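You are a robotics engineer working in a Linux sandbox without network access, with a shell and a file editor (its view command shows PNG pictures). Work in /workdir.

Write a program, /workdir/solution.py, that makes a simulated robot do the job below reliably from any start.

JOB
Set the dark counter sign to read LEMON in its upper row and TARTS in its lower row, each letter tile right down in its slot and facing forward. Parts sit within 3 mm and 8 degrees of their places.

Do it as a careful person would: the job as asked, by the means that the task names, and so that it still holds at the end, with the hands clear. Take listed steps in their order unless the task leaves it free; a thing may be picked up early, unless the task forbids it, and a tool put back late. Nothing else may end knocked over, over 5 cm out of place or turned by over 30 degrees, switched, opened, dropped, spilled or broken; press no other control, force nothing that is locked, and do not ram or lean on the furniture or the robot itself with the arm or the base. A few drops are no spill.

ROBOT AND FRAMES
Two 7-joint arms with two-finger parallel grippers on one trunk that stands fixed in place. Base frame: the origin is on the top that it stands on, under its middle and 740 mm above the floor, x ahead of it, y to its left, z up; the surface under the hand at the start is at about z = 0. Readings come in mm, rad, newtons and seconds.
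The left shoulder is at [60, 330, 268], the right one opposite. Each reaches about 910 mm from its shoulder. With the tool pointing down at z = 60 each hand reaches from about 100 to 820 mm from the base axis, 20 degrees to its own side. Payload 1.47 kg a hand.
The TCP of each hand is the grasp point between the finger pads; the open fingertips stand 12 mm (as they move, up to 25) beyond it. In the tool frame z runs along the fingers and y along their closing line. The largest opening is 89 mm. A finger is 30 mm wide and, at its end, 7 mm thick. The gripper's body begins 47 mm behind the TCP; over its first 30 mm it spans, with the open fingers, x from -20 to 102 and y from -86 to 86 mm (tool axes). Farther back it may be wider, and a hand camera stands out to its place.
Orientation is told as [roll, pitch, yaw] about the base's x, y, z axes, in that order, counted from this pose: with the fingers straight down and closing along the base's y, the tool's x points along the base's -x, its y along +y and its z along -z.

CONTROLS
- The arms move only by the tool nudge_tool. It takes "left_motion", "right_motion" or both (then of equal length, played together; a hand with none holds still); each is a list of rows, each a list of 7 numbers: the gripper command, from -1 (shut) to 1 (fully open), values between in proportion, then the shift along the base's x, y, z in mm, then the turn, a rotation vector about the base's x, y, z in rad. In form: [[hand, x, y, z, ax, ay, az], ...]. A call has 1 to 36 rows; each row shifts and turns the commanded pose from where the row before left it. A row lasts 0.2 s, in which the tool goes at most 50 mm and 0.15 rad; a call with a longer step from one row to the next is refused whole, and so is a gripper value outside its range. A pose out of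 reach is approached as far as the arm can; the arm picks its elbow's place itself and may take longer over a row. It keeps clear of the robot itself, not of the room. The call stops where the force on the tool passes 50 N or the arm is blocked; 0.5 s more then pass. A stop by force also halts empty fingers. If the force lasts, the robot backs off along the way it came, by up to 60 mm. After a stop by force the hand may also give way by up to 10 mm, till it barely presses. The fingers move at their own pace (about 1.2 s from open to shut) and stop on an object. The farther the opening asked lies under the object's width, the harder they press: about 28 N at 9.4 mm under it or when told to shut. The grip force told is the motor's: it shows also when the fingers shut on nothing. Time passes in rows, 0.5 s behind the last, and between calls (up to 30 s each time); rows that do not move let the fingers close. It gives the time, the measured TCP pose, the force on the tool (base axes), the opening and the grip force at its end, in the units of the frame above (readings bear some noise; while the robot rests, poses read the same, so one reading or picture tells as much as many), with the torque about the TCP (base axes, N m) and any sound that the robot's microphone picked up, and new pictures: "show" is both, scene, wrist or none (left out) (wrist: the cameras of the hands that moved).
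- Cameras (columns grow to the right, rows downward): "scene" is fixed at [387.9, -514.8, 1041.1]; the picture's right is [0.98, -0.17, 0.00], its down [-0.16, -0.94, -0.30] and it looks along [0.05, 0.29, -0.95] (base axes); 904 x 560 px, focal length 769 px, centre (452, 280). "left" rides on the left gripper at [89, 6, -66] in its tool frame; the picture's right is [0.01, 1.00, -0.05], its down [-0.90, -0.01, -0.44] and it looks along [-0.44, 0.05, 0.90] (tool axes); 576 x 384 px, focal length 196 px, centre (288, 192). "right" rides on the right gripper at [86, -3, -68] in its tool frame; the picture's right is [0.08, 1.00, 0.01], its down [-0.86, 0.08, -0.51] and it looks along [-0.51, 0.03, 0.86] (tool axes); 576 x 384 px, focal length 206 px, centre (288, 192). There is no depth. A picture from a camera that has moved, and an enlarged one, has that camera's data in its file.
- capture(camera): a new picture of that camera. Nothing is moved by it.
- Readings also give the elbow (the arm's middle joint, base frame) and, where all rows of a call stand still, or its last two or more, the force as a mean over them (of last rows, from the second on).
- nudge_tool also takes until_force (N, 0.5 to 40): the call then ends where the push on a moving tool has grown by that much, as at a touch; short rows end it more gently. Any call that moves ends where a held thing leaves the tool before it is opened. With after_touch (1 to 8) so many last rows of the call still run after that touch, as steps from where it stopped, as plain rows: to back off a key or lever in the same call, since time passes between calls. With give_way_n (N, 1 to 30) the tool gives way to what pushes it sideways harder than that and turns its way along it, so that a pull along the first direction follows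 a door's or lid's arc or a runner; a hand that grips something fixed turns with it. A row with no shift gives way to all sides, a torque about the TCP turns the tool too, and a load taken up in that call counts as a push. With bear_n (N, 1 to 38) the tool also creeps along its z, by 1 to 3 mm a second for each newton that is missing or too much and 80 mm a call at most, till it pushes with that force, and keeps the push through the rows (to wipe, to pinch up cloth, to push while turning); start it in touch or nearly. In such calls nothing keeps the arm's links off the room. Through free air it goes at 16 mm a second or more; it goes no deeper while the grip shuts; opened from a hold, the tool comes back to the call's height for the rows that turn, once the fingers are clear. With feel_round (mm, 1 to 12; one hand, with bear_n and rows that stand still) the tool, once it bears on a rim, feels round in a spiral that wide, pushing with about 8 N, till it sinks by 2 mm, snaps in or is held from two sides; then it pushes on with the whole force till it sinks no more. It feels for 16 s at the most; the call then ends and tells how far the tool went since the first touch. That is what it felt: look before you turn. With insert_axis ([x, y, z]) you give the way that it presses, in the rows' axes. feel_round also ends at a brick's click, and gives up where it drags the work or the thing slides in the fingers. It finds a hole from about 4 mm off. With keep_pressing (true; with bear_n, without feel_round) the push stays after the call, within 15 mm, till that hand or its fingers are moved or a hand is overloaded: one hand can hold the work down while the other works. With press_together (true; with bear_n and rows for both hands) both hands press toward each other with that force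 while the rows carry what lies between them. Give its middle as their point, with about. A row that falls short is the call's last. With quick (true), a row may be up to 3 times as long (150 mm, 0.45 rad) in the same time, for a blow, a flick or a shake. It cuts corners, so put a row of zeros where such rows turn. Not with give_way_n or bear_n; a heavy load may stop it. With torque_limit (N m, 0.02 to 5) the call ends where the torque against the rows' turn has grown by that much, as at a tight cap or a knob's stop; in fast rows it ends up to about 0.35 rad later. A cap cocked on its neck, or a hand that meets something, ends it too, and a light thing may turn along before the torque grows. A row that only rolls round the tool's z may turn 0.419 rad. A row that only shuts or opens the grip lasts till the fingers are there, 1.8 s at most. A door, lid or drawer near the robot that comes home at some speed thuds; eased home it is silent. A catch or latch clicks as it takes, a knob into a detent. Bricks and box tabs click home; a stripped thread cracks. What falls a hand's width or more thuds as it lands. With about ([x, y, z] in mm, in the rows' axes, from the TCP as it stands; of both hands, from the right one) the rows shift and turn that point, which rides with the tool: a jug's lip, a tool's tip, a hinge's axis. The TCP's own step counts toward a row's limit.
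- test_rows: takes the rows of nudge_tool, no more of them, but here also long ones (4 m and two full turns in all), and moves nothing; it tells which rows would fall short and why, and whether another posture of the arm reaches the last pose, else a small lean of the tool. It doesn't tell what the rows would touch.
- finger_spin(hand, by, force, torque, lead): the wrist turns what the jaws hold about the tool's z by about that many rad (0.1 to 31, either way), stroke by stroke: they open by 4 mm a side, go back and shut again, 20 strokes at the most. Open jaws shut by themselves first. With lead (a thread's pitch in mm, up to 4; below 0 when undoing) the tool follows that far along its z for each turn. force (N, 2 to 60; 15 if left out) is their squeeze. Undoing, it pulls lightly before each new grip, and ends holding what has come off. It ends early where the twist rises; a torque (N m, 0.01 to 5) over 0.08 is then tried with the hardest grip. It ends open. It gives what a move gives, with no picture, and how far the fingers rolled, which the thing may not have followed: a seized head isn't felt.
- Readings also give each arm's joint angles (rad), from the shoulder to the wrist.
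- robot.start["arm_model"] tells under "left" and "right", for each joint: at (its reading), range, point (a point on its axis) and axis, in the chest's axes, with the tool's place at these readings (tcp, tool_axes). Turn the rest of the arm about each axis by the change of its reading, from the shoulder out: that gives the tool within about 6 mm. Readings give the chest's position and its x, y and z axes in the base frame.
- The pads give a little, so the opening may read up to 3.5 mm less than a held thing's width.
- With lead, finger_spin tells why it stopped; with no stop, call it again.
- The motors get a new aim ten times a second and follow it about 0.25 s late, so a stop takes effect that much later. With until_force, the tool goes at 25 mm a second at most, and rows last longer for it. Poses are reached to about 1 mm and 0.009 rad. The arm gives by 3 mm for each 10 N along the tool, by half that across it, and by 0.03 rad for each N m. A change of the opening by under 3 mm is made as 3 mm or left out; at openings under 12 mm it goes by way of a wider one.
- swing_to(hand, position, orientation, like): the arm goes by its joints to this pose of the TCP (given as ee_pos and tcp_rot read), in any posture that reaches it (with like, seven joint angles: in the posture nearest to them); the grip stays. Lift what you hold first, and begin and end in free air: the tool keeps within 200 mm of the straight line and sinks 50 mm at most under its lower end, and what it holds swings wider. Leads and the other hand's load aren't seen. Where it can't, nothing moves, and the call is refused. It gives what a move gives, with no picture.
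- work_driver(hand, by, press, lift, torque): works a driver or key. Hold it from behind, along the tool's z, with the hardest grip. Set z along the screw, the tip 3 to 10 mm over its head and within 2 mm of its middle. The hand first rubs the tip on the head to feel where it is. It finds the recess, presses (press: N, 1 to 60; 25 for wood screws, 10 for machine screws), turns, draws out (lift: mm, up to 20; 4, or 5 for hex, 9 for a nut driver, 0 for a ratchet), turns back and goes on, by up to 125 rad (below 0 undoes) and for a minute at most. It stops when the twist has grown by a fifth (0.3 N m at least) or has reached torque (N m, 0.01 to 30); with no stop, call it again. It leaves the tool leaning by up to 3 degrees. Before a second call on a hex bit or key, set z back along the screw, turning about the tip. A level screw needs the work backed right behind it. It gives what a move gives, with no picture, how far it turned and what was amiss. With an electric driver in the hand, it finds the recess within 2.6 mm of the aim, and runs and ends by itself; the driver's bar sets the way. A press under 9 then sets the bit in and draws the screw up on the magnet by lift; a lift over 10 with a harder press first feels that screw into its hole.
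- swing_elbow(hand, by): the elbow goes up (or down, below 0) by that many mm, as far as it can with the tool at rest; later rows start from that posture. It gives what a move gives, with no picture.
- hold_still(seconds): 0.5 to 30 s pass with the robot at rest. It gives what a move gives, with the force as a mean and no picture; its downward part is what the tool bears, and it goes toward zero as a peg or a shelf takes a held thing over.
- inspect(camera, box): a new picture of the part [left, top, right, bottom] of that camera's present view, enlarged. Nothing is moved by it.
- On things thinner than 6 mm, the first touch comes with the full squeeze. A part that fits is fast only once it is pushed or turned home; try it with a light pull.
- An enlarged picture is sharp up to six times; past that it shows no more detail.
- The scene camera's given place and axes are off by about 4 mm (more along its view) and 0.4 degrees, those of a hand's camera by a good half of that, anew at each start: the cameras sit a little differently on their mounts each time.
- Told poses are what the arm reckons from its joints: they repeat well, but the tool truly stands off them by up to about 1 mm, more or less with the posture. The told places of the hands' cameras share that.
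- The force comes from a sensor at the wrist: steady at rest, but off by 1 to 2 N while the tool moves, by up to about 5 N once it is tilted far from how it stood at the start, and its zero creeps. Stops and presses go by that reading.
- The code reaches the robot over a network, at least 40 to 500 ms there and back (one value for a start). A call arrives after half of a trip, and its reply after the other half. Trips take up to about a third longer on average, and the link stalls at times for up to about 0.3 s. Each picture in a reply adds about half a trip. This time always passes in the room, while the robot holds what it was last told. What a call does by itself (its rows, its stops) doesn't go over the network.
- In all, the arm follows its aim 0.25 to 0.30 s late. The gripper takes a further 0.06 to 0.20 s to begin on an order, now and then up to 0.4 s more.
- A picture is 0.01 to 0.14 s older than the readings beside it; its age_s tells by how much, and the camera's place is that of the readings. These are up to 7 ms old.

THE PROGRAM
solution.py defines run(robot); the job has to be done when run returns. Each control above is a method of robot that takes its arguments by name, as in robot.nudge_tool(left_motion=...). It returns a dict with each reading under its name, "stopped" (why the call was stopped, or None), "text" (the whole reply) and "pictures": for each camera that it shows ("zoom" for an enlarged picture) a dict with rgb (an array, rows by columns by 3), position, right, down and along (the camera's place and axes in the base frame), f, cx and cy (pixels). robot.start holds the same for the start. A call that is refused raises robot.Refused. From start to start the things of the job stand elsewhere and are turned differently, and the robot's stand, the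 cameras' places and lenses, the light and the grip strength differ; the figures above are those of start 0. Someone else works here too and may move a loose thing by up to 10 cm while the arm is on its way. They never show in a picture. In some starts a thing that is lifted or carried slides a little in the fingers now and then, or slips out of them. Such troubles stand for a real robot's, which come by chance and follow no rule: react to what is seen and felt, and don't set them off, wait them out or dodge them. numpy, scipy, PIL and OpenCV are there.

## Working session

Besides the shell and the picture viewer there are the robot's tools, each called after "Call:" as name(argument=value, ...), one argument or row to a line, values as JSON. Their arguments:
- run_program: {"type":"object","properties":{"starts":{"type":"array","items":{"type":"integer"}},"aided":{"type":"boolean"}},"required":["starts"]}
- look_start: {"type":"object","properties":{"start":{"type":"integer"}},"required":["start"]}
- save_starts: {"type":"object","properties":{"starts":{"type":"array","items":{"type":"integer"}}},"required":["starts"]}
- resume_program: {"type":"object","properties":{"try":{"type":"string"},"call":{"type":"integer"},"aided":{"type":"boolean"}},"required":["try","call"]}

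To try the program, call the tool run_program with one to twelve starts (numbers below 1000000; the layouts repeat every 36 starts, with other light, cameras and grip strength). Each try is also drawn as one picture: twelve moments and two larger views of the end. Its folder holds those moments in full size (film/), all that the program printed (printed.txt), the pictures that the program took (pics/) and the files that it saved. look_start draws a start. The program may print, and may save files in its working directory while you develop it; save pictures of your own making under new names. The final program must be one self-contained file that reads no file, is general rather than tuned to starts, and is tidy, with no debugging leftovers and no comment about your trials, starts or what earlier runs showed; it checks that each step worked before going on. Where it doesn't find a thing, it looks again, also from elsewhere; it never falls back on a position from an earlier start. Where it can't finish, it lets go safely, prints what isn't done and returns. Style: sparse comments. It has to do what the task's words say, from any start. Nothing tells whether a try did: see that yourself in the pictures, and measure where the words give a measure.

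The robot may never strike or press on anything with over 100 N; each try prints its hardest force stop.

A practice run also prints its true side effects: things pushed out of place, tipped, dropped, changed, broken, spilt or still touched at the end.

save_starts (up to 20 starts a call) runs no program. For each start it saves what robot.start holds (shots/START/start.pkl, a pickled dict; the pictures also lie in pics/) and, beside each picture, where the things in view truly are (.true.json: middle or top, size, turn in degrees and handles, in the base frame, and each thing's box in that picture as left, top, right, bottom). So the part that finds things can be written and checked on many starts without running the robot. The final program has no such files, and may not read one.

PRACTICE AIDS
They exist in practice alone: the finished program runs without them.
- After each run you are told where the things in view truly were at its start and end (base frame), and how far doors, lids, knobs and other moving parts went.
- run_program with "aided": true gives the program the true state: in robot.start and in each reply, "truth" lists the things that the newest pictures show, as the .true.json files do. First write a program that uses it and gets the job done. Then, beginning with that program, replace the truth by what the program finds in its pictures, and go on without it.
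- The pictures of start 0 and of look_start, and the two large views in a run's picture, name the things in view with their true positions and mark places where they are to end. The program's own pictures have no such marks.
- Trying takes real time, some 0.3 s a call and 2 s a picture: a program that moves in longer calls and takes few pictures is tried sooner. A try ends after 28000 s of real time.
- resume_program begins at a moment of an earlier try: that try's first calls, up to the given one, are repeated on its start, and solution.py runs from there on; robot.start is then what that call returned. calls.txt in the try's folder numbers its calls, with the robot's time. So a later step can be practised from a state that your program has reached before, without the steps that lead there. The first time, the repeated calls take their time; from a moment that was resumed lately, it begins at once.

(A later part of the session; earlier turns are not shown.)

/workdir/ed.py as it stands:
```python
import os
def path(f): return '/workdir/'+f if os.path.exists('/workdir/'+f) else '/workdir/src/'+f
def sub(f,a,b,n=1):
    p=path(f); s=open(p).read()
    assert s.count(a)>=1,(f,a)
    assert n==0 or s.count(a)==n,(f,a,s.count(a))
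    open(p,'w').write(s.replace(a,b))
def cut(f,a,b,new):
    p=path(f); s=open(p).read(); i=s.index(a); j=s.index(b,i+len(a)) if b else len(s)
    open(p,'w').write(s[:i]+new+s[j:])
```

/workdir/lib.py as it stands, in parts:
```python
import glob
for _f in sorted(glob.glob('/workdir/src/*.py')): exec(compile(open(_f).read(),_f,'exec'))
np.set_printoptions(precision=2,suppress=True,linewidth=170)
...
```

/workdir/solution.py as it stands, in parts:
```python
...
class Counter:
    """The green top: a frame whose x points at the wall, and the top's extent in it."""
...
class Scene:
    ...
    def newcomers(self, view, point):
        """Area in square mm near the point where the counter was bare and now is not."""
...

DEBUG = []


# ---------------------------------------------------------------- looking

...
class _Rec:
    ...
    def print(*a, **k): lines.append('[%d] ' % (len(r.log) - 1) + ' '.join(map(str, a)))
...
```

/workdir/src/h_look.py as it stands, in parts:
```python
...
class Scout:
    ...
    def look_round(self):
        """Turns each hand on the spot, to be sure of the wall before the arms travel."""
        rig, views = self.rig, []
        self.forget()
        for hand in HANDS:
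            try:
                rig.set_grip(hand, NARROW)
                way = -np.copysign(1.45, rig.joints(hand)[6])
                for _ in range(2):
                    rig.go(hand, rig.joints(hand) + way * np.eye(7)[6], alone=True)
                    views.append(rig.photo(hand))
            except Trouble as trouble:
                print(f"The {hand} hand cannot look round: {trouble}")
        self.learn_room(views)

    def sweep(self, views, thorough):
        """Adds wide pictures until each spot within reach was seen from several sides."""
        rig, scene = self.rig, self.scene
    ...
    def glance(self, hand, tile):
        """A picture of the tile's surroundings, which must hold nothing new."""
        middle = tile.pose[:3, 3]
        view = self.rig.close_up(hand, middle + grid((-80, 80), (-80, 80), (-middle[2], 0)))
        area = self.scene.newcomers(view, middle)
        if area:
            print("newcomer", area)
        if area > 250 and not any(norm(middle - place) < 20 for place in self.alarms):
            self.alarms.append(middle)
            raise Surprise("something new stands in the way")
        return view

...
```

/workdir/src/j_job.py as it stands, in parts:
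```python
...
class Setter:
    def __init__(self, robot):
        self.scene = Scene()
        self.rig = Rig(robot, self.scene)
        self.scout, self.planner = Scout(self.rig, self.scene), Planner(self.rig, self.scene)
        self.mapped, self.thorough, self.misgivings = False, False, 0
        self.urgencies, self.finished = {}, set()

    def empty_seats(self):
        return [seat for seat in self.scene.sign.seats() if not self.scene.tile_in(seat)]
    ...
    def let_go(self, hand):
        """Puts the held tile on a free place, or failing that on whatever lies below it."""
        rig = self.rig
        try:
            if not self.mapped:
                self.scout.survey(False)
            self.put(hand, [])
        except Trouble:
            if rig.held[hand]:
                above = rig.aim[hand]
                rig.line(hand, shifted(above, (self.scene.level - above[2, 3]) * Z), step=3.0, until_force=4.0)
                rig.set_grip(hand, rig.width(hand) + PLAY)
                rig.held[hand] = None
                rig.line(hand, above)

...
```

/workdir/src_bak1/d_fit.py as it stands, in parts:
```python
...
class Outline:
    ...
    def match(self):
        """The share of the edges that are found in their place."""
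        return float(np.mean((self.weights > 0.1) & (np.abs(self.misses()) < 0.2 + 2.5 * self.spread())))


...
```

```bash
cd /workdir && cat src/d_fit.py; grep -v '^ *\("[A-Z]": \)\?"[0-9a-f]\{90\}' src/e_things.py
```

```text
# ---------------------------------------------------------------- shapes and their fit to pictures

# Proportions of the set at scale 1; the scale itself is measured on the sign.
TILE_HALF = np.array([18.0, 7.0, 22.0])
TANG_HALF = np.array([13.0, 4.5, 6.0])
TILE_FOOT = TILE_HALF[2] + 2 * TANG_HALF[2]
TILE_SPANS = 2 * (TILE_HALF + TANG_HALF * Z)
TILE_ROUNDING, TANG_ROUNDING = 1.0, 1.5
SLOT_PITCH, SLOT_DEPTH = 46.0, 11.5
SLOT_HALF = np.array([13.5, 5.0])
SLOT_CHAMFER = 0.8
RACK_HALF_DEPTH, RACK_END, RACK_STEP, RACK_FEET = 48.0, 6.0, 10.2, 1.0
ROW_PLACES = ((29.0, 54.0), (-25.0, 24.0))
FINGER_STEPS = np.array([(16.0, 2.6, 6.9, 3.2, 12.0), (7.9, 9.9, 13.9, 12.1, 20.0)])


def edge(a, b, normal_1, normal_2, rounding=0.0, piece=6.0, trim=1.5):
    """Short pieces of an edge: rows of (middle, half extent, both face normals, rounding)."""
    a, b = np.asarray(a, float), np.asarray(b, float)
    a, b = a + trim * unit(b - a), b - trim * unit(b - a)
    count = max(1, round(norm(b - a) / piece))
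    return [np.r_[a + (b - a) * (k + 0.5) / count, (b - a) / count / 2, normal_1, normal_2, rounding]
            for k in range(count)]


def box_edges(centre, half, rounding):
    rows = []
    for i, j, k in ((0, 1, 2), (1, 2, 0), (2, 0, 1)):
        for s, t in grid((-1, 1), (-1, 1)):
            n1, n2, along = s * np.eye(3)[j], t * np.eye(3)[k], np.eye(3)[i] * half
            middle = centre + (n1 + n2) * half
            rows += edge(middle - along, middle + along, n1, n2, rounding, piece=4.0)
    return rows


def tile_edges():
    tang = np.array(box_edges((0, 0, TANG_HALF[2] - TILE_FOOT), TANG_HALF, 0.0))
    tang[tang[:, 2] < 0.1 - TILE_FOOT, 12] = TANG_ROUNDING
    return np.vstack([box_edges(np.zeros(3), TILE_HALF, TILE_ROUNDING), tang[tang[:, 2] < -TILE_HALF[2] - 1]])


def rack_edges(columns):
    end = X * (columns * SLOT_PITCH / 2 + RACK_END)
    (_, high), (_, low) = ROW_PLACES
    profile = np.array([(0, -RACK_HALF_DEPTH, RACK_FEET), (0, -RACK_HALF_DEPTH, low), (0, RACK_STEP, low),
                        (0, RACK_STEP, high), (0, RACK_HALF_DEPTH, high), (0, RACK_HALF_DEPTH, RACK_FEET)])
    faces = (-Y, Z, -Y, Z, Y, -Z)
    rows = []
    for k, point in enumerate(profile):
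        if k != 2:
            rows += edge(point - end, point + end, faces[k - 1], faces[k], piece=9.0)
        for side in (-1, 1):
            rows += edge(point + side * end, profile[(k + 1) % 6] + side * end, side * X, faces[k])
    for (y, z), column in itertools.product(ROW_PLACES, range(columns)):
        mouth = np.array([(column - (columns - 1) / 2) * SLOT_PITCH, y, z - SLOT_CHAMFER])
        for out, along in ((X, Y), (-X, Y), (Y, X), (-Y, X)):
            half = np.r_[SLOT_HALF, 0]
            rows += edge(mouth + (out - along) * half, mouth + (out + along) * half, unit(Z - out), -out, piece=8.0)
    return np.array(rows)


def finger_edges(width):
    rows = []
    for side, (x, inner, outer, back, length) in itertools.product((-1, 1), FINGER_STEPS):
        corner = np.array([x, side * (width / 2 + outer), tip_reach(width) - back])
        rows += edge(corner, corner + side * (inner - outer) * Y, X, Z, piece=0.8, trim=0.7)
        rows += edge(corner, corner - length * Z, X, side * Y, piece=2.5, trim=1.5)
    return np.array(rows)


class Outline:
    """The edges of one thing that one picture should show, and where they are found in it."""

    def __init__(self, view, thing, others=(), behind_robot=True):
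        self.view, self.thing = view, thing
        edges = thing.edges
        to_eye = unit(apply(inverse(thing.pose), [view.eye]) / thing.scale - edges[:, :3])
        facing = np.sort([np.sum(to_eye * edges[:, 6:9], 1), np.sum(to_eye * edges[:, 9:12], 1)], axis=0)
        outward = edges[:, 6:9] + edges[:, 9:12]
        grazed = unit(np.cross(to_eye, edges[:, 3:6]))
        grazed *= np.sign(np.sum(grazed * outward, 1))[:, None]
        rim = facing[0] < 0
        points = edges[:, :3] + edges[:, 12:] * (np.where(rim[:, None], grazed, unit(outward)) - outward)
        shown = (facing[1] > 0.05) & (rim | (facing[0] > 0.07))
        for end in (-1, 1):
            ends = self._placed(edges[:, :3] + end * edges[:, 3:6] + 2.5 * to_eye + 0.1 * outward)
            shown &= view.within(view.project(ends), 3) & ~hidden(view.eye, ends, thing.solids())
            shown &= ~hidden(view.eye, ends, others, 0.7)
            if behind_robot:
                shown &= ~view.behind_robot(ends)
        self.points, self.extents, self.rim = points[shown], edges[shown, 3:6], rim[shown]
        self.zoom = view.f / np.maximum((self._placed(self.points) - view.eye) @ view.pose[:3, 2], 20)
        self.found = self.normals = self.weights = None

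    def _placed(self, points):
        return apply(self.thing.pose, points * self.thing.scale)

    def pixels(self):
        return self.view.project(self._placed(self.points))

    def profiles(self, reach, steps):
        """Edge strength across each piece, at offsets (pixels) of up to reach mm."""
        middle = self.pixels()
        along = self.view.project(self._placed(self.points + self.extents)) - middle
        self.normals = unit(along[:, ::-1] * (-1, 1))
        spacing = np.maximum(reach * self.zoom, 3.0) / steps
        offsets = spacing[:, None] * np.arange(-steps - 1, steps + 2)
        spots = (middle[:, None, None] + offsets[:, :, None, None] * self.normals[:, None, None]
                 + np.linspace(-1, 1, 7)[:, None] * along[:, None, None])
        colours = self.view.contrasts(spots).mean(2)
        return offsets[:, 1:-1], norm(colours[:, 2:] - colours[:, :-2]) / np.minimum(2 * spacing, 2.5)[:, None]

    def search(self, reach):
        offsets, strength = self.profiles(reach, int(np.clip(2 * reach * self.zoom.max(), 8, 40)))
        before, at, after = strength[:, :-2], strength[:, 1:-1], strength[:, 2:]
        nearness = np.exp(-1.5 * np.square(offsets[:, 1:-1] / offsets[:, -1:]))
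        merit = ((at >= before) & (at > after)) * np.sqrt(at) * nearness
        rows, best = np.arange(len(at)), merit.argmax(1)
        before, at, after = before[rows, best], at[rows, best], after[rows, best]
        between = np.clip((after - before) / np.maximum(4 * at - 2 * before - 2 * after, 1e-6), -1, 1)
        offset = offsets[rows, best + 1] + between * (offsets[:, 1] - offsets[:, 0])
        self.found = self.pixels() + offset[:, None] * self.normals
        self.weights = ramp(at, 0.012, 0.05) * (merit.max(1) > 0)

    def misses(self):
        """Distances in mm between the edges and their finds."""
        return np.sum((self.pixels() - self.found) * self.normals, 1) / self.zoom

    def spread(self):
        return np.hypot(np.where(self.rim, 0.12, 0.25), 0.35 / self.zoom)

    def hits(self):
        """Which edges are found in their place."""
        return (self.weights > 0.1) & (np.abs(self.misses()) < 0.2 + 2.5 * self.spread())


class Unknown:
    """Some values to be fitted: how far off each may be, and how a change of them is made."""

    def __init__(self, doubts, change, so_far=0.0):
        self.doubts, self.change = np.array(doubts, float), change
        self.total = np.zeros(len(self.doubts)) + so_far


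def freedom(thing, doubts, axes=np.eye(3)):
    """Lets a thing shift along and turn about the axes: six doubts, zero where it cannot."""
    free = np.flatnonzero(doubts)

    def change(values):
        step = np.zeros(6)
        step[free] = values
        thing.pose = frame(thing.pose[:3, 3] + axes @ step[:3], turn(axes @ step[3:]) @ thing.pose[:3, :3])

    return Unknown(np.array(doubts)[free], change)


def resizing(thing, doubt):
    def change(values):
        thing.scale += values[0]

    return Unknown([doubt], change)


def mounting(camera):
    def change(values):
        camera.error = camera.error + values

    return Unknown((2.5, 2.5, 4.5, 0.004, 0.004, 0.004), change, camera.error)


def wobble(view):
    """The arm's own error at the place where one picture was taken."""
    def change(values):
        view.error = view.error + values

    return Unknown((0.5, 0.5, 0.5, 5e-4, 5e-4, 5e-4), change, view.error)


SLIDING = (10, 10, 0, 0, 0, 0.3)


def solve(outlines, unknowns, reach):
    """One step of the unknowns that lays the edges on their finds; finds beyond the reach count little."""
    doubts = np.concatenate([u.doubts for u in unknowns])
    spread = np.concatenate([o.spread() for o in outlines])
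    found = np.concatenate([o.weights for o in outlines]) / spread ** 2
    misses = np.concatenate([o.misses() for o in outlines])
    columns = []
    for unknown in unknowns:
        for step in np.diag(unknown.doubts * 1e-3):
            unknown.change(step)
            columns.append((np.concatenate([o.misses() for o in outlines]) - misses) * 1e3)
            unknown.change(-step)
    J, total = np.array(columns).T, np.concatenate([u.total for u in unknowns]) / doubts
    step = np.zeros(len(doubts))
    for tolerance in np.geomspace(reach, reach / 8, 6):
        weights = found / (1 + np.square((misses + J @ step) / np.hypot(tolerance, 1.5 * spread))) ** 2
        step = -np.linalg.solve((J.T * weights) @ J + np.eye(len(step)), (J.T * weights) @ misses + total)
    parts = np.split(step * doubts, np.cumsum([len(u.doubts) for u in unknowns]))
    for unknown, part in zip(unknowns, parts):
        unknown.change(part)
        unknown.total += part


def fit(make_outlines, unknowns, reaches):
    """Moves the unknowns until the edges lie on those in the pictures; gives the last outlines."""
    outlines = []
    for reach in reaches:
        outlines = [o for o in make_outlines() if len(o.points) >= 4]
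        if not outlines:
            break
        for outline in outlines:
            outline.search(reach)
        solve(outlines, unknowns, reach)
    return outlines


def tally(outlines):
    """The share of the edges that were found in their place, and how many were in sight."""
    count = sum(len(o.points) for o in outlines)
    return sum(o.hits().sum() for o in outlines) / max(count, 1), count


def rack_match(outlines, fewest=20):
    """The lesser share of hits among a rack's lengthwise edges and among its others."""
    if tally(outlines)[1] <= fewest:
        return 0.0
    hits = np.concatenate([o.hits() for o in outlines])
    lengthwise = np.concatenate([np.abs(unit(o.extents)[:, 0]) > 0.9 for o in outlines])
    return min((hits[part].sum() + 1) / (part.sum() + 1) for part in (lengthwise, ~lengthwise))


class Fingers:
    """The fingers as one picture saw them: they tie its camera to the tool."""
    scale = 1.0

    def __init__(self, view, width):
        self.view, self.pose, self.edges = view, view.tool, finger_edges(width)

    def solids(self):
        return []

    def contrast(self, shifts):
        """For each shift in the tool's frame, how well the edges part the dark fingers from what lies behind."""
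        inside, outside = (sample(self.view.colours, self.view.project(apply(self.pose, points + shifts[:, None])))
                           for points in self.edges[:, :3] + np.multiply.outer((-1.2, 1.2), self.edges[:, 9:12]))
        return np.clip(outside - inside, 0, 0.8)[..., 2].sum(1)


# ---------------------------------------------------------------- the things on the counter

FLIP = frame(axes=turn(np.pi * Z))
# Turn and height of a tile's middle as it stands, lies on a face, lies on a side and stands on its head.
RESTS = ((np.eye(3), TILE_FOOT), (turn(-np.pi / 2 * X), TILE_HALF[1]), (turn(np.pi / 2 * Y), TILE_HALF[0]),
         (turn(np.pi * Y), TILE_HALF[2]))


def probes(points, counter=0.0, pale=0.0, wood=0.0, dark=0.0):
    """Points of a thing, with what each material seen there says for it."""
    return np.c_[points, np.tile([counter, pale, wood, dark], (len(points), 1)) / len(points)]


def ring(x, y, z):
    return np.vstack([grid(np.linspace(-x, x, 12), (-y, y), [z]), grid((-x, x), np.linspace(-y, y, 10), [z])])


class Tile:
    """Frame: the middle of the pale body, x to the reader's right, y to the back, z up from the tang."""
    edges = tile_edges()

    def __init__(self, pose, scale, seat=None):
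        self.pose, self.scale, self.seat = pose, scale, seat
        self.letter, self.back_known = None, False
        self.views, self.looks = [], 0
        self.tries, self.relays, self.attempts, self.proud = [], 0, 0, False

    def solids(self):
        half, tang = TILE_HALF * self.scale, TANG_HALF * self.scale
        return [box(self.pose, -half, half), box(self.pose @ frame(-Z * (half[2] + tang[2])), -tang, tang)]

    def bounds(self, margin):
        half = TILE_HALF * self.scale + margin
        return corners(box(self.pose, -half - 2 * TANG_HALF[2] * Z, half))

    def lies_level(self):
        return np.abs(self.pose[2, :3]).max() > 0.9999

    def freedom(self):
        return freedom(self, SLIDING if self.lies_level() else (5, 5, 5, 0.2, 0.2, 0.2))

    def face(self, side, across, up, standoff=0.0):
        """Points on the front (side -1) or the back (side 1), row by row as a reader sees them."""
        spots = grid(up, across)
        points = np.c_[-side * spots[:, 1], np.full(len(spots), side * (TILE_HALF[1] + standoff)), spots[:, 0]]
        return apply(self.pose, self.scale * points)

    def span(self, way):
        return self.scale * TILE_SPANS[np.abs(way @ self.pose[:3, :3]).argmax()]

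    def reseat(self):
        place = self.seat.pose
        self.pose = place if place[:3, 0] @ self.pose[:3, 0] > 0 else place @ FLIP

    def in_sign(self):
        return bool(self.seat) and self.seat.rack.columns == len(WORDS[0])

    def placed(self, pose):
        return Tile(pose, self.scale)

    def offset(self, pose):
        """How far a corner would move at most if the tile went to that pose."""
        return norm(self.placed(pose).bounds(0) - self.bounds(0)).max()

    def same_place(self, pose):
        turned = min(angle_between(self.pose, pose), angle_between(self.pose @ FLIP, pose))
        return norm(self.pose[:3, 3] - pose[:3, 3]) < 4 and turned < 0.2


class Rack:
    """The sign or a letter block. Frame: the middle of its foot, x to the reader's right, y to the back."""

    def __init__(self, scale, columns):
        self.pose, self.scale, self.columns = frame(), scale, columns
        self.edges = rack_edges(columns)
        self.end = columns * SLOT_PITCH / 2 + RACK_END

    def solids(self):
        (_, high), (_, low) = ROW_PLACES
        return [box(self.pose, *self.scale * np.array([(-self.end, front, 0), (self.end, RACK_HALF_DEPTH, top)]))
                for front, top in ((-RACK_HALF_DEPTH, low), (RACK_STEP, high))]

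    def bounds(self, margin):
        return np.vstack([corners((T, half + margin, 0)) for T, half, _ in self.solids()])

    def seats(self):
        return [Seat(self, row, column) for row in range(2) for column in range(self.columns)]

    def variants(self, rough):
        shifts = (0 * X, 9 * Y, -9 * Y, 13 * X, -13 * X)
        return [(rough @ frame(shift) @ way, self.scale) for shift in shifts for way in (frame(), FLIP)]

    def probes(self):
        across = np.linspace(8 - self.end, self.end - 8, 12)
        tops = np.vstack([grid(across, (-41, -8, 4), [23]), grid(across, (16, 41), [53])])
        colour = dict(dark=1, wood=-0.3) if self.columns == len(WORDS[0]) else dict(wood=1, dark=0.6)
        return np.vstack([probes(tops, counter=-1, pale=0.3, **colour),
                          probes(ring(self.end + 12, RACK_HALF_DEPTH + 9, 11), counter=0.4)])


class Seat(namedtuple("Seat", "rack row column")):
    @property
    def pose(self):
        """Of a tile that sits right down in this slot and faces forward."""
        y, z = ROW_PLACES[self.row]
        x = (self.column - (self.rack.columns - 1) / 2) * SLOT_PITCH
        return self.rack.pose @ frame(self.rack.scale * np.array([x, y, z + TILE_FOOT - SLOT_DEPTH]))


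class Card:
    """The printed card: a board with two dark bars that leans back over a flat foot."""
    BOARD = frame((0, -75.7, 5.8), turn(-np.pi / 6 * X))
    PRINT = ((150.7, 0, 211.3), (128, 13, 44), (128, 98.5, 116))

    def __init__(self):
        self.pose, self.scale, rows = frame(), 1.0, []
        front = -self.BOARD[:3, 1]
        for x, low, high in self.PRINT:
            points = apply(self.BOARD, [(-x, 0, low), (x, 0, low), (x, 0, high), (-x, 0, high)])
            rows += [e for k in range(4) for e in edge(points[k - 1], points[k], front, front, piece=15)]
        foot = grid((-150.7, 150.7), (-73.5, 73.5), [4.5])[[0, 1, 3, 2]]
        self.edges = np.array(rows + [e for a, b in zip(foot, foot[1:]) for e in edge(a, b, Z, Z, piece=15)])

    def solids(self):
        board = self.pose @ frame(self.scale * self.BOARD[:3, 3], self.BOARD[:3, :3])
        parts = ((board, (-150, 0, 0), (150, 4, 212)), (self.pose, (-150, -73, -5), (150, 73, 4)),
                 (board, (-105, 0, 0), (105, 128, 203)))
        return [box(T, *self.scale * np.array([low, high])) for T, low, high in parts]

    def variants(self, rough):
        return [(rough @ frame(x * X), scale) for x, scale in grid((-16, 0, 16), (0.94, 1.0, 1.06))]

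    def probes(self):
        across = np.linspace(-112, 112, 9)
        bars, paper = (apply(self.BOARD, grid(across, [0], heights)) for heights in ((20, 36, 107), (55, 90, 130, 180)))
        return np.vstack([probes(bars, counter=-0.3, wood=0.5, dark=0.5), probes(paper, counter=-0.5, pale=0.5),
                          probes(grid(np.linspace(-130, 130, 9), (-60, 0, 60), [4]), counter=-1),
                          probes(ring(170, 90, 11), counter=0.4)])


# The tiles' typeface: 32 rows of 24 one-millimetre bits. The last four keep look-alikes from passing.
GLYPHS = {
}


def face_ink(view, tile, side):
    """How dark each square millimetre of the tile's face is against the rest of it."""
    points = tile.face(side, np.arange(-13.75, 14, 0.5), np.arange(17.75, -18, -0.5))
    light = np.exp(sample(view.colours, view.project(points))[:, 2]).reshape(36, 2, 28, 2).mean((1, 3))
    return 1 - light / np.percentile(light, 85, axis=1, keepdims=True)


def read_face(view, tile, side):
    """The letter on this face, "" if it is blank, or None if that is unclear."""
    ink = face_ink(view, tile, side)
    if np.mean(ink[4:-4, 6:-6] > 0.25) < 0.02:
        return ""
    return letter_of(ink)


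def letter_of(ink):
    ink = np.pad(cv2.GaussianBlur(ink.astype(np.float32), (0, 0), 0.5), 2)
    misfits = []
    for letter, bits in GLYPHS.items():
        glyph = np.unpackbits(np.frombuffer(bytes.fromhex(bits), np.uint8)).reshape(32, 24).astype(np.float32)
        likeness = max(cv2.matchTemplate(ink, ndimage.gaussian_filter(glyph, blur, mode="constant"),
                                         cv2.TM_CCOEFF_NORMED).max() for blur in (0.7, 1.2))
        misfits.append((1 - likeness, letter))
    (best, letter), (second, _) = sorted(misfits)[:2]
    DEBUG.append((best, second))
    return letter if best < 0.15 and second > 1.6 * best else None


class Section:
    """What a picture says of the plane between the fingers, in which a held tile can shift and turn.

    Points of that plane are complex numbers x + iz in the tool's frame.
    """
    STEP, REACH = 0.3, 56.0

    def __init__(self, view, tool, tile, solids):
        self.tile, self.middle = tile, self.flat(tile.pose[:3, 3])
        eye, half = apply(inverse(tool), [view.eye])[0], tile.span(Y) / 2
        self.eye = self.flat(eye)
        self.ahead, self.down = self.middle - self.eye, np.exp(1j * np.angle(self.flat(-tool[2, :3])))
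        steps = np.arange(-self.REACH, self.REACH, self.STEP)
        spots = self.eye + self.ahead * np.exp((steps[::5, None] + 1j * steps) / abs(self.ahead))
        points = apply(tool, np.stack([spots.real, 0 * spots.real, spots.imag], -1))

        def planes(*ys):
            return np.array([points + y * tool[:3, 1] for y in ys])

        def seen(*ys):
            return view.contrasts(view.project(planes(*ys))).mean(0)

        strips = np.outer((-1, 1), np.linspace(0.3, 4.5, 7) if half < 10 else np.linspace(half - 4, half - 1.3, 7))
        colours = ndimage.gaussian_filter1d([seen(*ys) for ys in strips], 1.0, axis=2, order=1)
        sharp = norm(colours - ndimage.median_filter(colours, (1, 1, 13, 1))).min(0)
        self.creases, self.rims = self.crests(norm(colours).min(0), 0.002, 0.05), self.crests(sharp, 0.006, 0.06)
        self.marks = ndimage.maximum_filter1d(ramp(sharp, 0.008, 0.04), 7)
        self.marks += view.materials(planes(*strips[:, 3]))[..., COUNTER].mean(0)
        ys = np.arange(-1.35, 1.4, 0.15)
        slopes = [np.array([seen(s * half + y) for y in ys]) for s in (-1, 1)]
        slopes = np.array([ndimage.uniform_filter1d(norm(c[2:] - c[:-2]), 5) for c in slopes])
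        self.flanks = ((slopes / (slopes.max(1, keepdims=True) + 0.005)) ** 2).mean(0)[4:-4].max(0)
        covered = hidden(view.eye, points, [s for s in solids if distance_to([s], tool[:3, 3]) < 100], 1.0)
        self.flanks[covered | (spots.real < 18) & (spots.imag < tip_reach(2 * half) + 2)] = 0.6
        self.rims[covered], self.creases[covered], self.marks[covered] = 0.8, 0.5, 0

    @staticmethod
    def crests(slopes, faint, strong):
        top = ndimage.maximum_filter1d(slopes, 7)
        return np.sqrt(ramp(top, faint, strong)) * slopes / (top + 1e-6)

    @staticmethod
    def flat(point):
        return point[..., 0] + 1j * point[..., 2]

    def at(self, image, points):
        place = (np.log((points - self.eye) / self.ahead) * abs(self.ahead) + self.REACH * (1 + 1j)) / self.STEP
        return sample(image.astype(np.float32), np.stack([place.imag, place.real / 5], -1))

    def rate(self, shifts, angles):
        """How well the tile's three corners in sight, and the two sides between them, show after these slides."""
        arms = self.flat((self.tile.pose[:3, :3] * (TILE_HALF - 0.15 * TILE_ROUNDING) * self.tile.scale).T)
        arms = np.exp(1j * angles)[:, None] * arms[np.abs(arms) > 2]
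        middle = (self.middle + shifts)[:, None]
        arms = arms * np.sign(((self.eye - middle) / arms).real)
        near = middle + arms.sum(1, keepdims=True)
        ends = near - 2 * arms * (((self.eye - near) / arms[:, ::-1]).real > 0)
        lengths = abs(self.ahead) * np.abs(np.angle((ends - self.eye) / (near - self.eye))) + 1e-6
        inset = np.minimum(2.5 / lengths, 0.5)
        sides = near[..., None] + (ends - near)[..., None] * np.linspace(inset, 1 - inset, 16, axis=-1)
        crease = np.where(lengths.min(1) > 3, self.at(self.creases, near[:, 0]), 0.6)
        flanks = np.average(self.at(self.flanks, sides).mean(2), axis=1, weights=lengths)
        marks = np.sum(self.at(self.marks, sides).max(2) * (inset < 0.5), 1)
        return self.at(self.rims, ends).sum(1) + 0.7 * crease + 2 * flanks - 0.8 * marks

    def find_held(self):
        """The best rating and the tile's pose that has it; small and downward slides are the likelier."""
        across, along, angles = grid(np.arange(-22, 22.1, 0.55), np.arange(-22, 22.1, 2.2), np.arange(-0.6, 0.61, 0.04)).T
        shifts, random = (along + 1j * across) * self.ahead / abs(self.ahead), np.random.default_rng(0)
        for size in (0.6, 0.3, 0.15, 0):
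            ratings = self.rate(shifts, angles)
            sizes = np.abs(shifts) ** 2 - 0.7 * np.maximum((shifts / self.down).real, 0) ** 2 + (40 * angles) ** 2
            best = np.argsort(0.14 * np.log1p(sizes) - ratings)[:60]
            steps = size * random.normal(size=(3, 50, 60)) * (np.arange(50) > 0)[:, None]
            shifts, angles = (shifts[best] + steps[0] + 1j * steps[1]).ravel(), (angles[best] + steps[2] / 30).ravel()
        pose = self.tile.pose
        return ratings[best[0]], frame(pose[:3, 3] + shifts[0].real * X + shifts[0].imag * Z, turn(-angles[0] * Y) @ pose[:3, :3])

    def find_seated(self):
        """The best rating of a tile whose tang is in a slot, with its height and its lean there."""
        aside, heights, angles = grid((-0.4, 0, 0.4), np.arange(-1.5, 13, 0.25), np.arange(-0.2, 0.201, 0.01)).T
        ratings = self.rate(-self.down * (heights + 1j * (aside + 24 * angles)), angles)
        best = np.argmax(ratings - 0.05 * np.log1p(heights ** 2 + (30 * angles) ** 2))
        return ratings[best], heights[best], angles[best]
```

```bash
cd /workdir && cat src/i_plan.py
```

```text
# ---------------------------------------------------------------- choosing grasps

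PLAY = 10.0  # how much wider than the tile the fingers open
LIFT = 18.0  # takes the tang out of its slot
STANDOFF = 3.0
CORE_GAP = 66.0  # the robot lets no finger come nearer to the core of an arm's base

# The tool's pose in the tile's frame, and the tile's width between the fingers.
Grasp = namedtuple("Grasp", "pose span")
# The tool's way from a grasp up to free air: the shifts at its bends, and the joints along it.
Lane = namedtuple("Lane", "bends joints cost")
# Where a tile is to go; seat is None on the open counter.
Goal = namedtuple("Goal", "pose seat cost")
Move = namedtuple("Move", "hand grasp lane goal cost")


def grasp_families(tile, cornered):
    """For each way of setting the fingers on the tile: (span, tool poses, their costs).

    A cornered tile may be taken by its very end, and off centre so that the closing fingers draw it out.
    """
    pad, families, upright = grid(np.arange(-14, 15, 2), [0], -np.arange(1, 36, 2)), [], tile.pose[2, 2] > 0.999
    asides = np.arange(-25, 26, 5) if cornered else (0, 9) if upright else (-15, -8, 0, 9, 15)
    places = grid(asides, np.arange(-14, 6.1, 1.0), (-3, 0, 3) if cornered and not tile.seat else [0])
    ways = [(Y, Z, Z, TILE_HALF, 0.0), (X, Z, Z, TILE_HALF, 0.3)] + [(Z, Y, X, TANG_HALF, 1.0)] * (not upright)
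    for (axis, up, aside, half, cost), sign, tilt in itertools.product(ways, (1, -1), np.radians(range(-165, 181, 15))):
        span, along = TILE_SPANS @ axis * tile.scale, turn(tilt * axis) @ -up
        tips = frame(places @ [aside, along, axis], np.c_[np.cross(sign * axis, along), sign * axis, along])
        covered = 4.0 * np.all(np.abs(apply(tips, pad)) < half * tile.scale, -1).sum(1)
        firm = covered > (25 if axis[2] else 50)
        costs = cost + 1.5 * ramp(covered, 650, 50) + ramp(covered, 130, 50) + 0.3 * abs(tilt * up[2]) + 0.01 * norm(places)
        tools = shifted(tips, -tip_reach(span) * along - axis * Z * TANG_HALF * tile.scale)
        families.append((span, tools[firm], (costs + 0.1 * np.abs(places[:, 2]))[firm]))
    return families


def pressing_poses(scale):
    """Poses of the shut hand with its lowest edge just over the middle of a tile's top, the upright ones first."""
    for tilt, axis, sign in itertools.product(np.radians((0, -20, 20, -40, 40, -60, 60)), (Y, X), (1, -1)):
        along = turn(tilt * axis) @ -Z
        axes = np.c_[np.cross(sign * axis, along), sign * axis, along]
        lowest = (np.clip(-100 * axes[2, 0], -15, 15), 0, tip_reach(0))
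        yield frame((TILE_HALF[2] * scale + STANDOFF) * Z - axes @ lowest, axes)


def along_bends(bends, step):
    ends = np.vstack([0 * Z, bends])
    return np.vstack([np.linspace(a, b, 2 + int(norm(b - a) / step))[1:] for a, b in zip(ends, ends[1:])])


class Planner:
    def __init__(self, rig, scene):
        self.rig, self.scene = rig, scene
        self.cores = [solid for arm in rig.arms.values() for solid in arm.core]

    def finger_room(self, tools, widths, solids):
        """Least gap between the fingers, at these openings, and the solids or the counter."""
        balls = np.vstack([finger_balls(width) for width in widths])
        centres = apply(tools, balls[:, :3])
        gaps = [distance_to(solids, centres), distance_to(self.cores, centres) - CORE_GAP, centres[..., 2] - self.scene.level]
        return (np.min(gaps, 0) - balls[:, 3]).min(-1)

    def around(self, tile, pose):
        return [s for s in self.scene.obstacles(tile) + self.rig.body if distance_to([s], pose[:3, 3] + 50 * Z) < 149]

    def hand_costs(self, tools, span, solids, margin=1.6):
        """What speaks against the hand standing at each of these poses; infinite where it cannot."""
        lean = np.arccos(np.clip(-tools[0, 2, 2], -1, 1))
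        if lean > 1.35:
            return np.full(len(tools), np.inf)
        room = self.finger_room(tools, (span, span + PLAY), solids)
        return np.where(room > margin, lean ** 2 + 0.4 * ramp(room, 4, margin), np.inf)

    def ways_out(self, tile, pose, grasp):
        """Bends of the ways up from a grasp on which neither the fingers nor the tile meet anything."""
        work, there, solids = pose @ grasp.pose, tile.placed(pose), self.around(tile, pose)
        load = apply(pose, tile.edges[:, :3] * tile.scale)
        allowed = np.minimum(distance_to(solids, load), 2) - 0.1
        lowest = min(load[:, 2].min(), apply(work, self.rig.palm["left"][:, :3])[:, 2].min() - 25)
        back = -work[:3, 2]
        away = unit((work[:3, 3] - min((s[0][:3, 3] for s in self.rig.body), key=lambda p: norm(p - work[:3, 3]))) * (1, 1, 0))
        ways = [(LIFT, Z), (LIFT, back), (60, back), (LIFT, unit(Z + 0.5 * away)), (60, unit(Z + away))]
        ways += [(1.0, back)] * bool(pose[2, 2] < 0.99)
        for extra, (lift, way) in itertools.product((0, 70), ways):
            height = max(TRAVEL_FLOOR + 18 + extra - lowest, lift + 20)
            bends = np.array([lift * Z, lift * Z + way * (height - lift) / max(way[2], 0.5)])
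            shifts = along_bends(bends, 6)
            if (np.all(distance_to(solids, load + shifts[:, None]) > allowed)
                    and self.finger_room(shifted(work, shifts), [grasp.span], solids).min() > 1
                    and self.finger_room(shifted(work, shifts), [grasp.span + PLAY], solids + there.solids()).min() > 1):
                yield bends

    def lane(self, hand, tile, pose, grasp):
        """The best way for this arm to come to the grasp of a tile at that pose, or None."""
        rig, arm, work = self.rig, self.rig.arms[hand], pose @ grasp.pose
        solids, best = self.scene.obstacles(tile), None
        postures = arm.postures(work, (0, -0.35, 0.35, -0.8, 0.8))[1]
        if len(postures):
            postures = postures[rig.work_room(hand, postures, solids) > 0]
        for rank, bends in enumerate(self.ways_out(tile, pose, grasp) if len(postures) else ()):
            tools = shifted(work, np.vstack([0 * Z, along_bends(bends, 20)]))
            q, possible = rig.trace(hand, postures, np.broadcast_to(tools, (len(postures), *tools.shape)))
            room = rig.work_room(hand, q.reshape(-1, 7), solids).reshape(q.shape[:2]).min(1)
            top = rig.travel_room(hand, q[:, -1])
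            costs = (0.05 * rank + 0.6 * ramp(room, 12, 0) + 1.5 * ramp(top, 0, -10) + ramp(arm.slack(q).min(1), 0.25, 0.05)
                     + ramp(np.abs(np.diff(q, axis=1)).max((1, 2)), 0.15, 0.5) + 0.08 * rig.travel_cost(hand, q[:, -1]))
            costs[~possible | (room < 0) | (top < -10)] = np.inf
            k = costs.argmin()
            if costs[k] < (best.cost if best else np.inf):
                best = Lane(bends, q[k], costs[k])
                if top[k] > 0:
                    break
        return best

    def transfer(self, tile, goals, cornered=False):
        """The best single move of the tile to one of the goals, or None; grasps that failed on it count less."""
        solids, options = self.around(tile, tile.pose), []
        families = [(span, poses, costs + self.hand_costs(tile.pose @ poses, span, solids, 0.5 if cornered else 1.6))
                    for span, poses, costs in grasp_families(tile, cornered)]
        families = [(span, poses[keep], costs[keep]) for span, poses, costs in families if (keep := costs < np.inf).any()]
        for goal in goals:
            solids = self.around(tile, goal.pose)
            for span, poses, costs in families:
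                costs = costs + self.hand_costs(goal.pose @ poses, span, solids)
                options.append((goal.cost + costs.min(), Grasp(poses[costs.argmin()], span), goal))
        best, picks = Move(None, None, None, None, np.inf), {}
        for (cost, grasp, goal), hand in itertools.product(sorted(options, key=lambda o: o[0]), HANDS):
            cost += sum(0.2 + 1.3 * (angle_between(grasp.pose, tried.pose) < 0.4) for by, tried in tile.tries if by == hand)
            key = hand, grasp.pose.tobytes()
            if cost + 0.8 < best.cost:
                pick = picks[key] = picks[key] if key in picks else self.lane(hand, tile, tile.pose, grasp)
                place = pick and cost + pick.cost + 0.4 < best.cost and self.lane(hand, tile, goal.pose, grasp)
                if place and cost + pick.cost + place.cost < best.cost:
                    best = Move(hand, grasp, pick, goal, cost + pick.cost + place.cost)
        return best if best.hand else None

    def delivery(self, hand, goals):
        """The best (goal, lane) for the tile in this hand, or None."""
        tile = self.rig.held[hand]
        grasp, best, least = Grasp(inverse(tile.pose), tile.span(Y)), None, np.inf
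        poses = [shifted(goal.pose, (0 if goal.seat else 1.5) * Z) for goal in goals]
        costs = [goal.cost + self.hand_costs((pose @ grasp.pose)[None], grasp.span, self.around(tile, pose), 1)[0]
                 for goal, pose in zip(goals, poses)]
        for k in np.argsort(costs):
            lane = costs[k] + 0.4 < least and self.lane(hand, tile, poses[k], grasp)
            if lane and costs[k] + lane.cost < least:
                best, least = (goals[k], lane), costs[k] + lane.cost
        return best

    def pressing(self, tile):
        """A move that brings shut fingers over the tile, or None."""
        for pose, hand in itertools.product(pressing_poses(tile.scale), HANDS):
            grasp = Grasp(pose, 0.0)
            failed = any(by == hand and np.allclose(tried.pose, pose) for by, tried in tile.tries)
            if not failed and (lane := self.lane(hand, tile, tile.pose, grasp)):
                return Move(hand, grasp, lane, None, lane.cost)
        return None

    def can_right(self, tile, pose):
        """Whether a hand could lean in over the head of the tile lying there, as it must to stand it up."""
        down = -pose[2, :3]
        if abs(down[2]) > 0.1:
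            return True
        along, span = unit(down - Z), tile.scale * TILE_SPANS[np.abs(down[:2]).argmin()]
        grasps = [Grasp(frame(-25 * along - 8 * down, np.c_[np.cross(axis, along), axis, along]), span)
                  for axis in np.outer((1, -1), unit(np.cross(down, Z)))]
        return any(self.lane(hand, tile, pose, grasp) for grasp in grasps for hand in HANDS)

    def resting_places(self, tile, rests):
        """Goals on open parts of the counter that both arms reach well."""
        scene, shoulders = self.scene, np.array([arm.shoulder * (1, 1, 0) for arm in self.rig.arms.values()])
        spots = grid(np.arange(-200, 700, 25), np.arange(-600, 601, 25), [scene.level])
        low = distance_to(scene.obstacles(tile), spots + 10 * Z)
        tall = np.minimum(distance_to(scene.tall_solids() + self.rig.body, spots + 95 * Z), scene.counter.inset(spots))
        spans = norm(spots[:, None] - shoulders)
        costs = (1.5 * ramp(low, 120, 50) + 1.5 * ramp(tall, 150, 70) + 3 * ramp(spans.max(1), 520, 750)
                 + ramp(spans.min(1), 320, 200) + 4 * ramp(spots[:, 0], 120, 0) + 0.1 * self.rig.random.random(len(spots)))
        costs[(low < 50) | (tall < 70)] = np.inf
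        goals = []
        while len(goals) < 28 * len(rests) and costs.min() < np.inf:
            spot = spots[costs.argmin()]
            poses = [frame(spot + height * tile.scale * Z, turn(yaw * Z) @ axes)
                     for yaw in np.arange(8) * np.pi / 4 for axes, height in rests]
            goals += [Goal(pose, None, costs.min() + 3 * (not self.can_right(tile, pose)))
                      for pose in poses if not tile.same_place(pose)]
            costs[norm(spots - spot) < 110] = np.inf
        return goals
```

```bash
cd /workdir && cat > e1.py <<'E'
from ed import *
sub('h_look.py','''        area = self.scene.newcomers(view, middle)
        if area:
            print("newcomer", area)
        if area > 250 and''','''        if self.scene.newcomers(view, middle) > 250 and''')
sub('j_job.py','''        self.urgencies, self.finished = {}, set()
''','''        self.urgencies, self.finished = {}, set()
        self.mishaps = (Trouble, robot.Refused, ValueError, IndexError)
''')
sub('j_job.py','''            except Trouble as trouble:
                print(f"Trying again: {trouble}")
                setbacks += 1
                self.misgivings += 1
                self.mapped = self.mapped and not isinstance(trouble, Surprise)
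''','''            except self.mishaps as trouble:
                print(f"Trying again: {trouble}")
                setbacks += 1
                self.misgivings += 1
                self.mapped = self.mapped and type(trouble) is Trouble
''')
sub('j_job.py','''        except Trouble:
            if rig.held[hand]:''','''        except self.mishaps:
            if rig.held[hand]:''')
sub('j_job.py','''            except Trouble as trouble:
                print(f"The {hand} hand could''','''            except self.mishaps as trouble:
                print(f"The {hand} hand could''')
E
PYTHONPATH=. python3 e1.py
cat > final.py <<'E'
import glob,re,ast,collections
s=''.join(open(f).read() for f in sorted(glob.glob('/workdir/src/*.py')))
s=s.replace('\n\nDEBUG = []\n','')
drop=re.compile(r'\s*(DEBUG\.append\(|print\("(calibrated|rival|carry|surveyed)"|thing\.(score|matches) =)')
s=''.join(l for l in s.splitlines(True) if not drop.match(l))
tree=ast.parse(s); assert 'DEBUG' not in s
open('/workdir/solution.py','w').write(s)
for i,l in enumerate(s.splitlines(),1):
    if len(l)>120: print('long',len(l),l.strip()[:200])
words=collections.Counter(re.findall(r'[A-Za-z_]\w*',s))
for n in ast.walk(tree):
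    if isinstance(n,(ast.FunctionDef,ast.ClassDef)) and words[n.name]<2: print('unused',n.name)
    if isinstance(n,ast.FunctionDef):
        loads={m.id for m in ast.walk(n) if isinstance(m,ast.Name) and isinstance(m.ctx,ast.Load)}
        for m in ast.walk(n):
            if isinstance(m,ast.Name) and isinstance(m.ctx,ast.Store) and m.id not in loads and m.id!='_': print('unused local',n.name,m.id)
            if isinstance(m,ast.arg) and m.arg not in loads and m.arg!='self': print('unused arg',n.name,m.arg)
for n in tree.body:
    for m in ast.walk(n) if isinstance(n,ast.Assign) else []:
        if isinstance(m,ast.Name) and isinstance(m.ctx,ast.Store) and words[m.id]<2: print('unused const',m.id)
loads={m.attr for m in ast.walk(tree) if isinstance(m,ast.Attribute) and isinstance(m.ctx,ast.Load)}
print({m.attr for m in ast.walk(tree) if isinstance(m,ast.Attribute) and isinstance(m.ctx,ast.Store)}-loads)
print(len(s.splitlines()),'lines', re.findall(r'.*print\(.*',s))
E
python3 final.py
```

```text
long 122 across, along, angles = grid(np.arange(-22, 22.1, 0.55), np.arange(-22, 22.1, 2.2), np.arange(-0.6, 0.61, 0.04)).T
long 130 return ratings[best[0]], frame(pose[:3, 3] + shifts[0].real * X + shifts[0].imag * Z, turn(-angles[0] * Y) @ pose[:3, :3])
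long 121 body = np.minimum(distance_to(self.body, centres[:, moving]), distance_to(self.pillars, centres[:, moving]) - 23)
long 121 rests = np.vstack([rests, rests + self.random.uniform(-1, 1, rests.shape) * (0.1, 0.1, 1.2, 0.3, 0.5, 0.4, 0.5)])
long 123 covered &= ~hidden(view.eye, spots, self.clutter + self.body, 15) & (evidence(self.views, spots)[:, COUNTER] > 0.9)
long 121 beyond = view.eye + (points - view.eye) * (view.eye[2] - self.level) / np.maximum(view.eye[2] - points[:, 2:], 1)
long 121 return ramp(unit(rays) @ SIGHT_WAYS.T, 0.75, 0.95) * (seen * np.minimum(1, 450 / norm(rays)) ** 2)[..., None]
long 125 faces = [(tile, side) for tile in scene.tiles if not tile.letter and tile.looks < 5 and tile in (among or [tile])
long 124 costs = cost + 1.5 * ramp(covered, 650, 50) + ramp(covered, 130, 50) + 0.3 * abs(tilt * up[2]) + 0.01 * norm(places)
long 126 gaps = [distance_to(solids, centres), distance_to(self.cores, centres) - CORE_GAP, centres[..., 2] - self.scene.level]
long 127 away = unit((work[:3, 3] - min((s[0][:3, 3] for s in self.rig.body), key=lambda p: norm(p - work[:3, 3]))) * (1, 1, 0))
long 121 and self.finger_room(shifted(work, shifts), [grasp.span + PLAY], solids + there.solids()).min() > 1):
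long 124 costs = (0.05 * rank + 0.6 * ramp(room, 12, 0) + 1.5 * ramp(top, 0, -10) + ramp(arm.slack(q).min(1), 0.25, 0.05)
long 122 families = [(span, poses[keep], costs[keep]) for span, poses, costs in families if (keep := costs < np.inf).any()]
long 124 cost += sum(0.2 + 1.3 * (angle_between(grasp.pose, tried.pose) < 0.4) for by, tried in tile.tries if by == hand)
long 123 + ramp(spans.min(1), 320, 200) + 4 * ramp(spots[:, 0], 120, 0) + 0.1 * self.rig.random.random(len(spots)))
unused run
set()
2535 lines ['                print(f"The {hand} hand cannot look round: {trouble}")', '                print(f"Trying again: {trouble}")', '                print(f"The {hand} hand could not withdraw: {trouble}")', '    print(f"Not set: {\', \'.join(left)}." if left else f"The sign reads {\' \'.join(WORDS)}.")']
```

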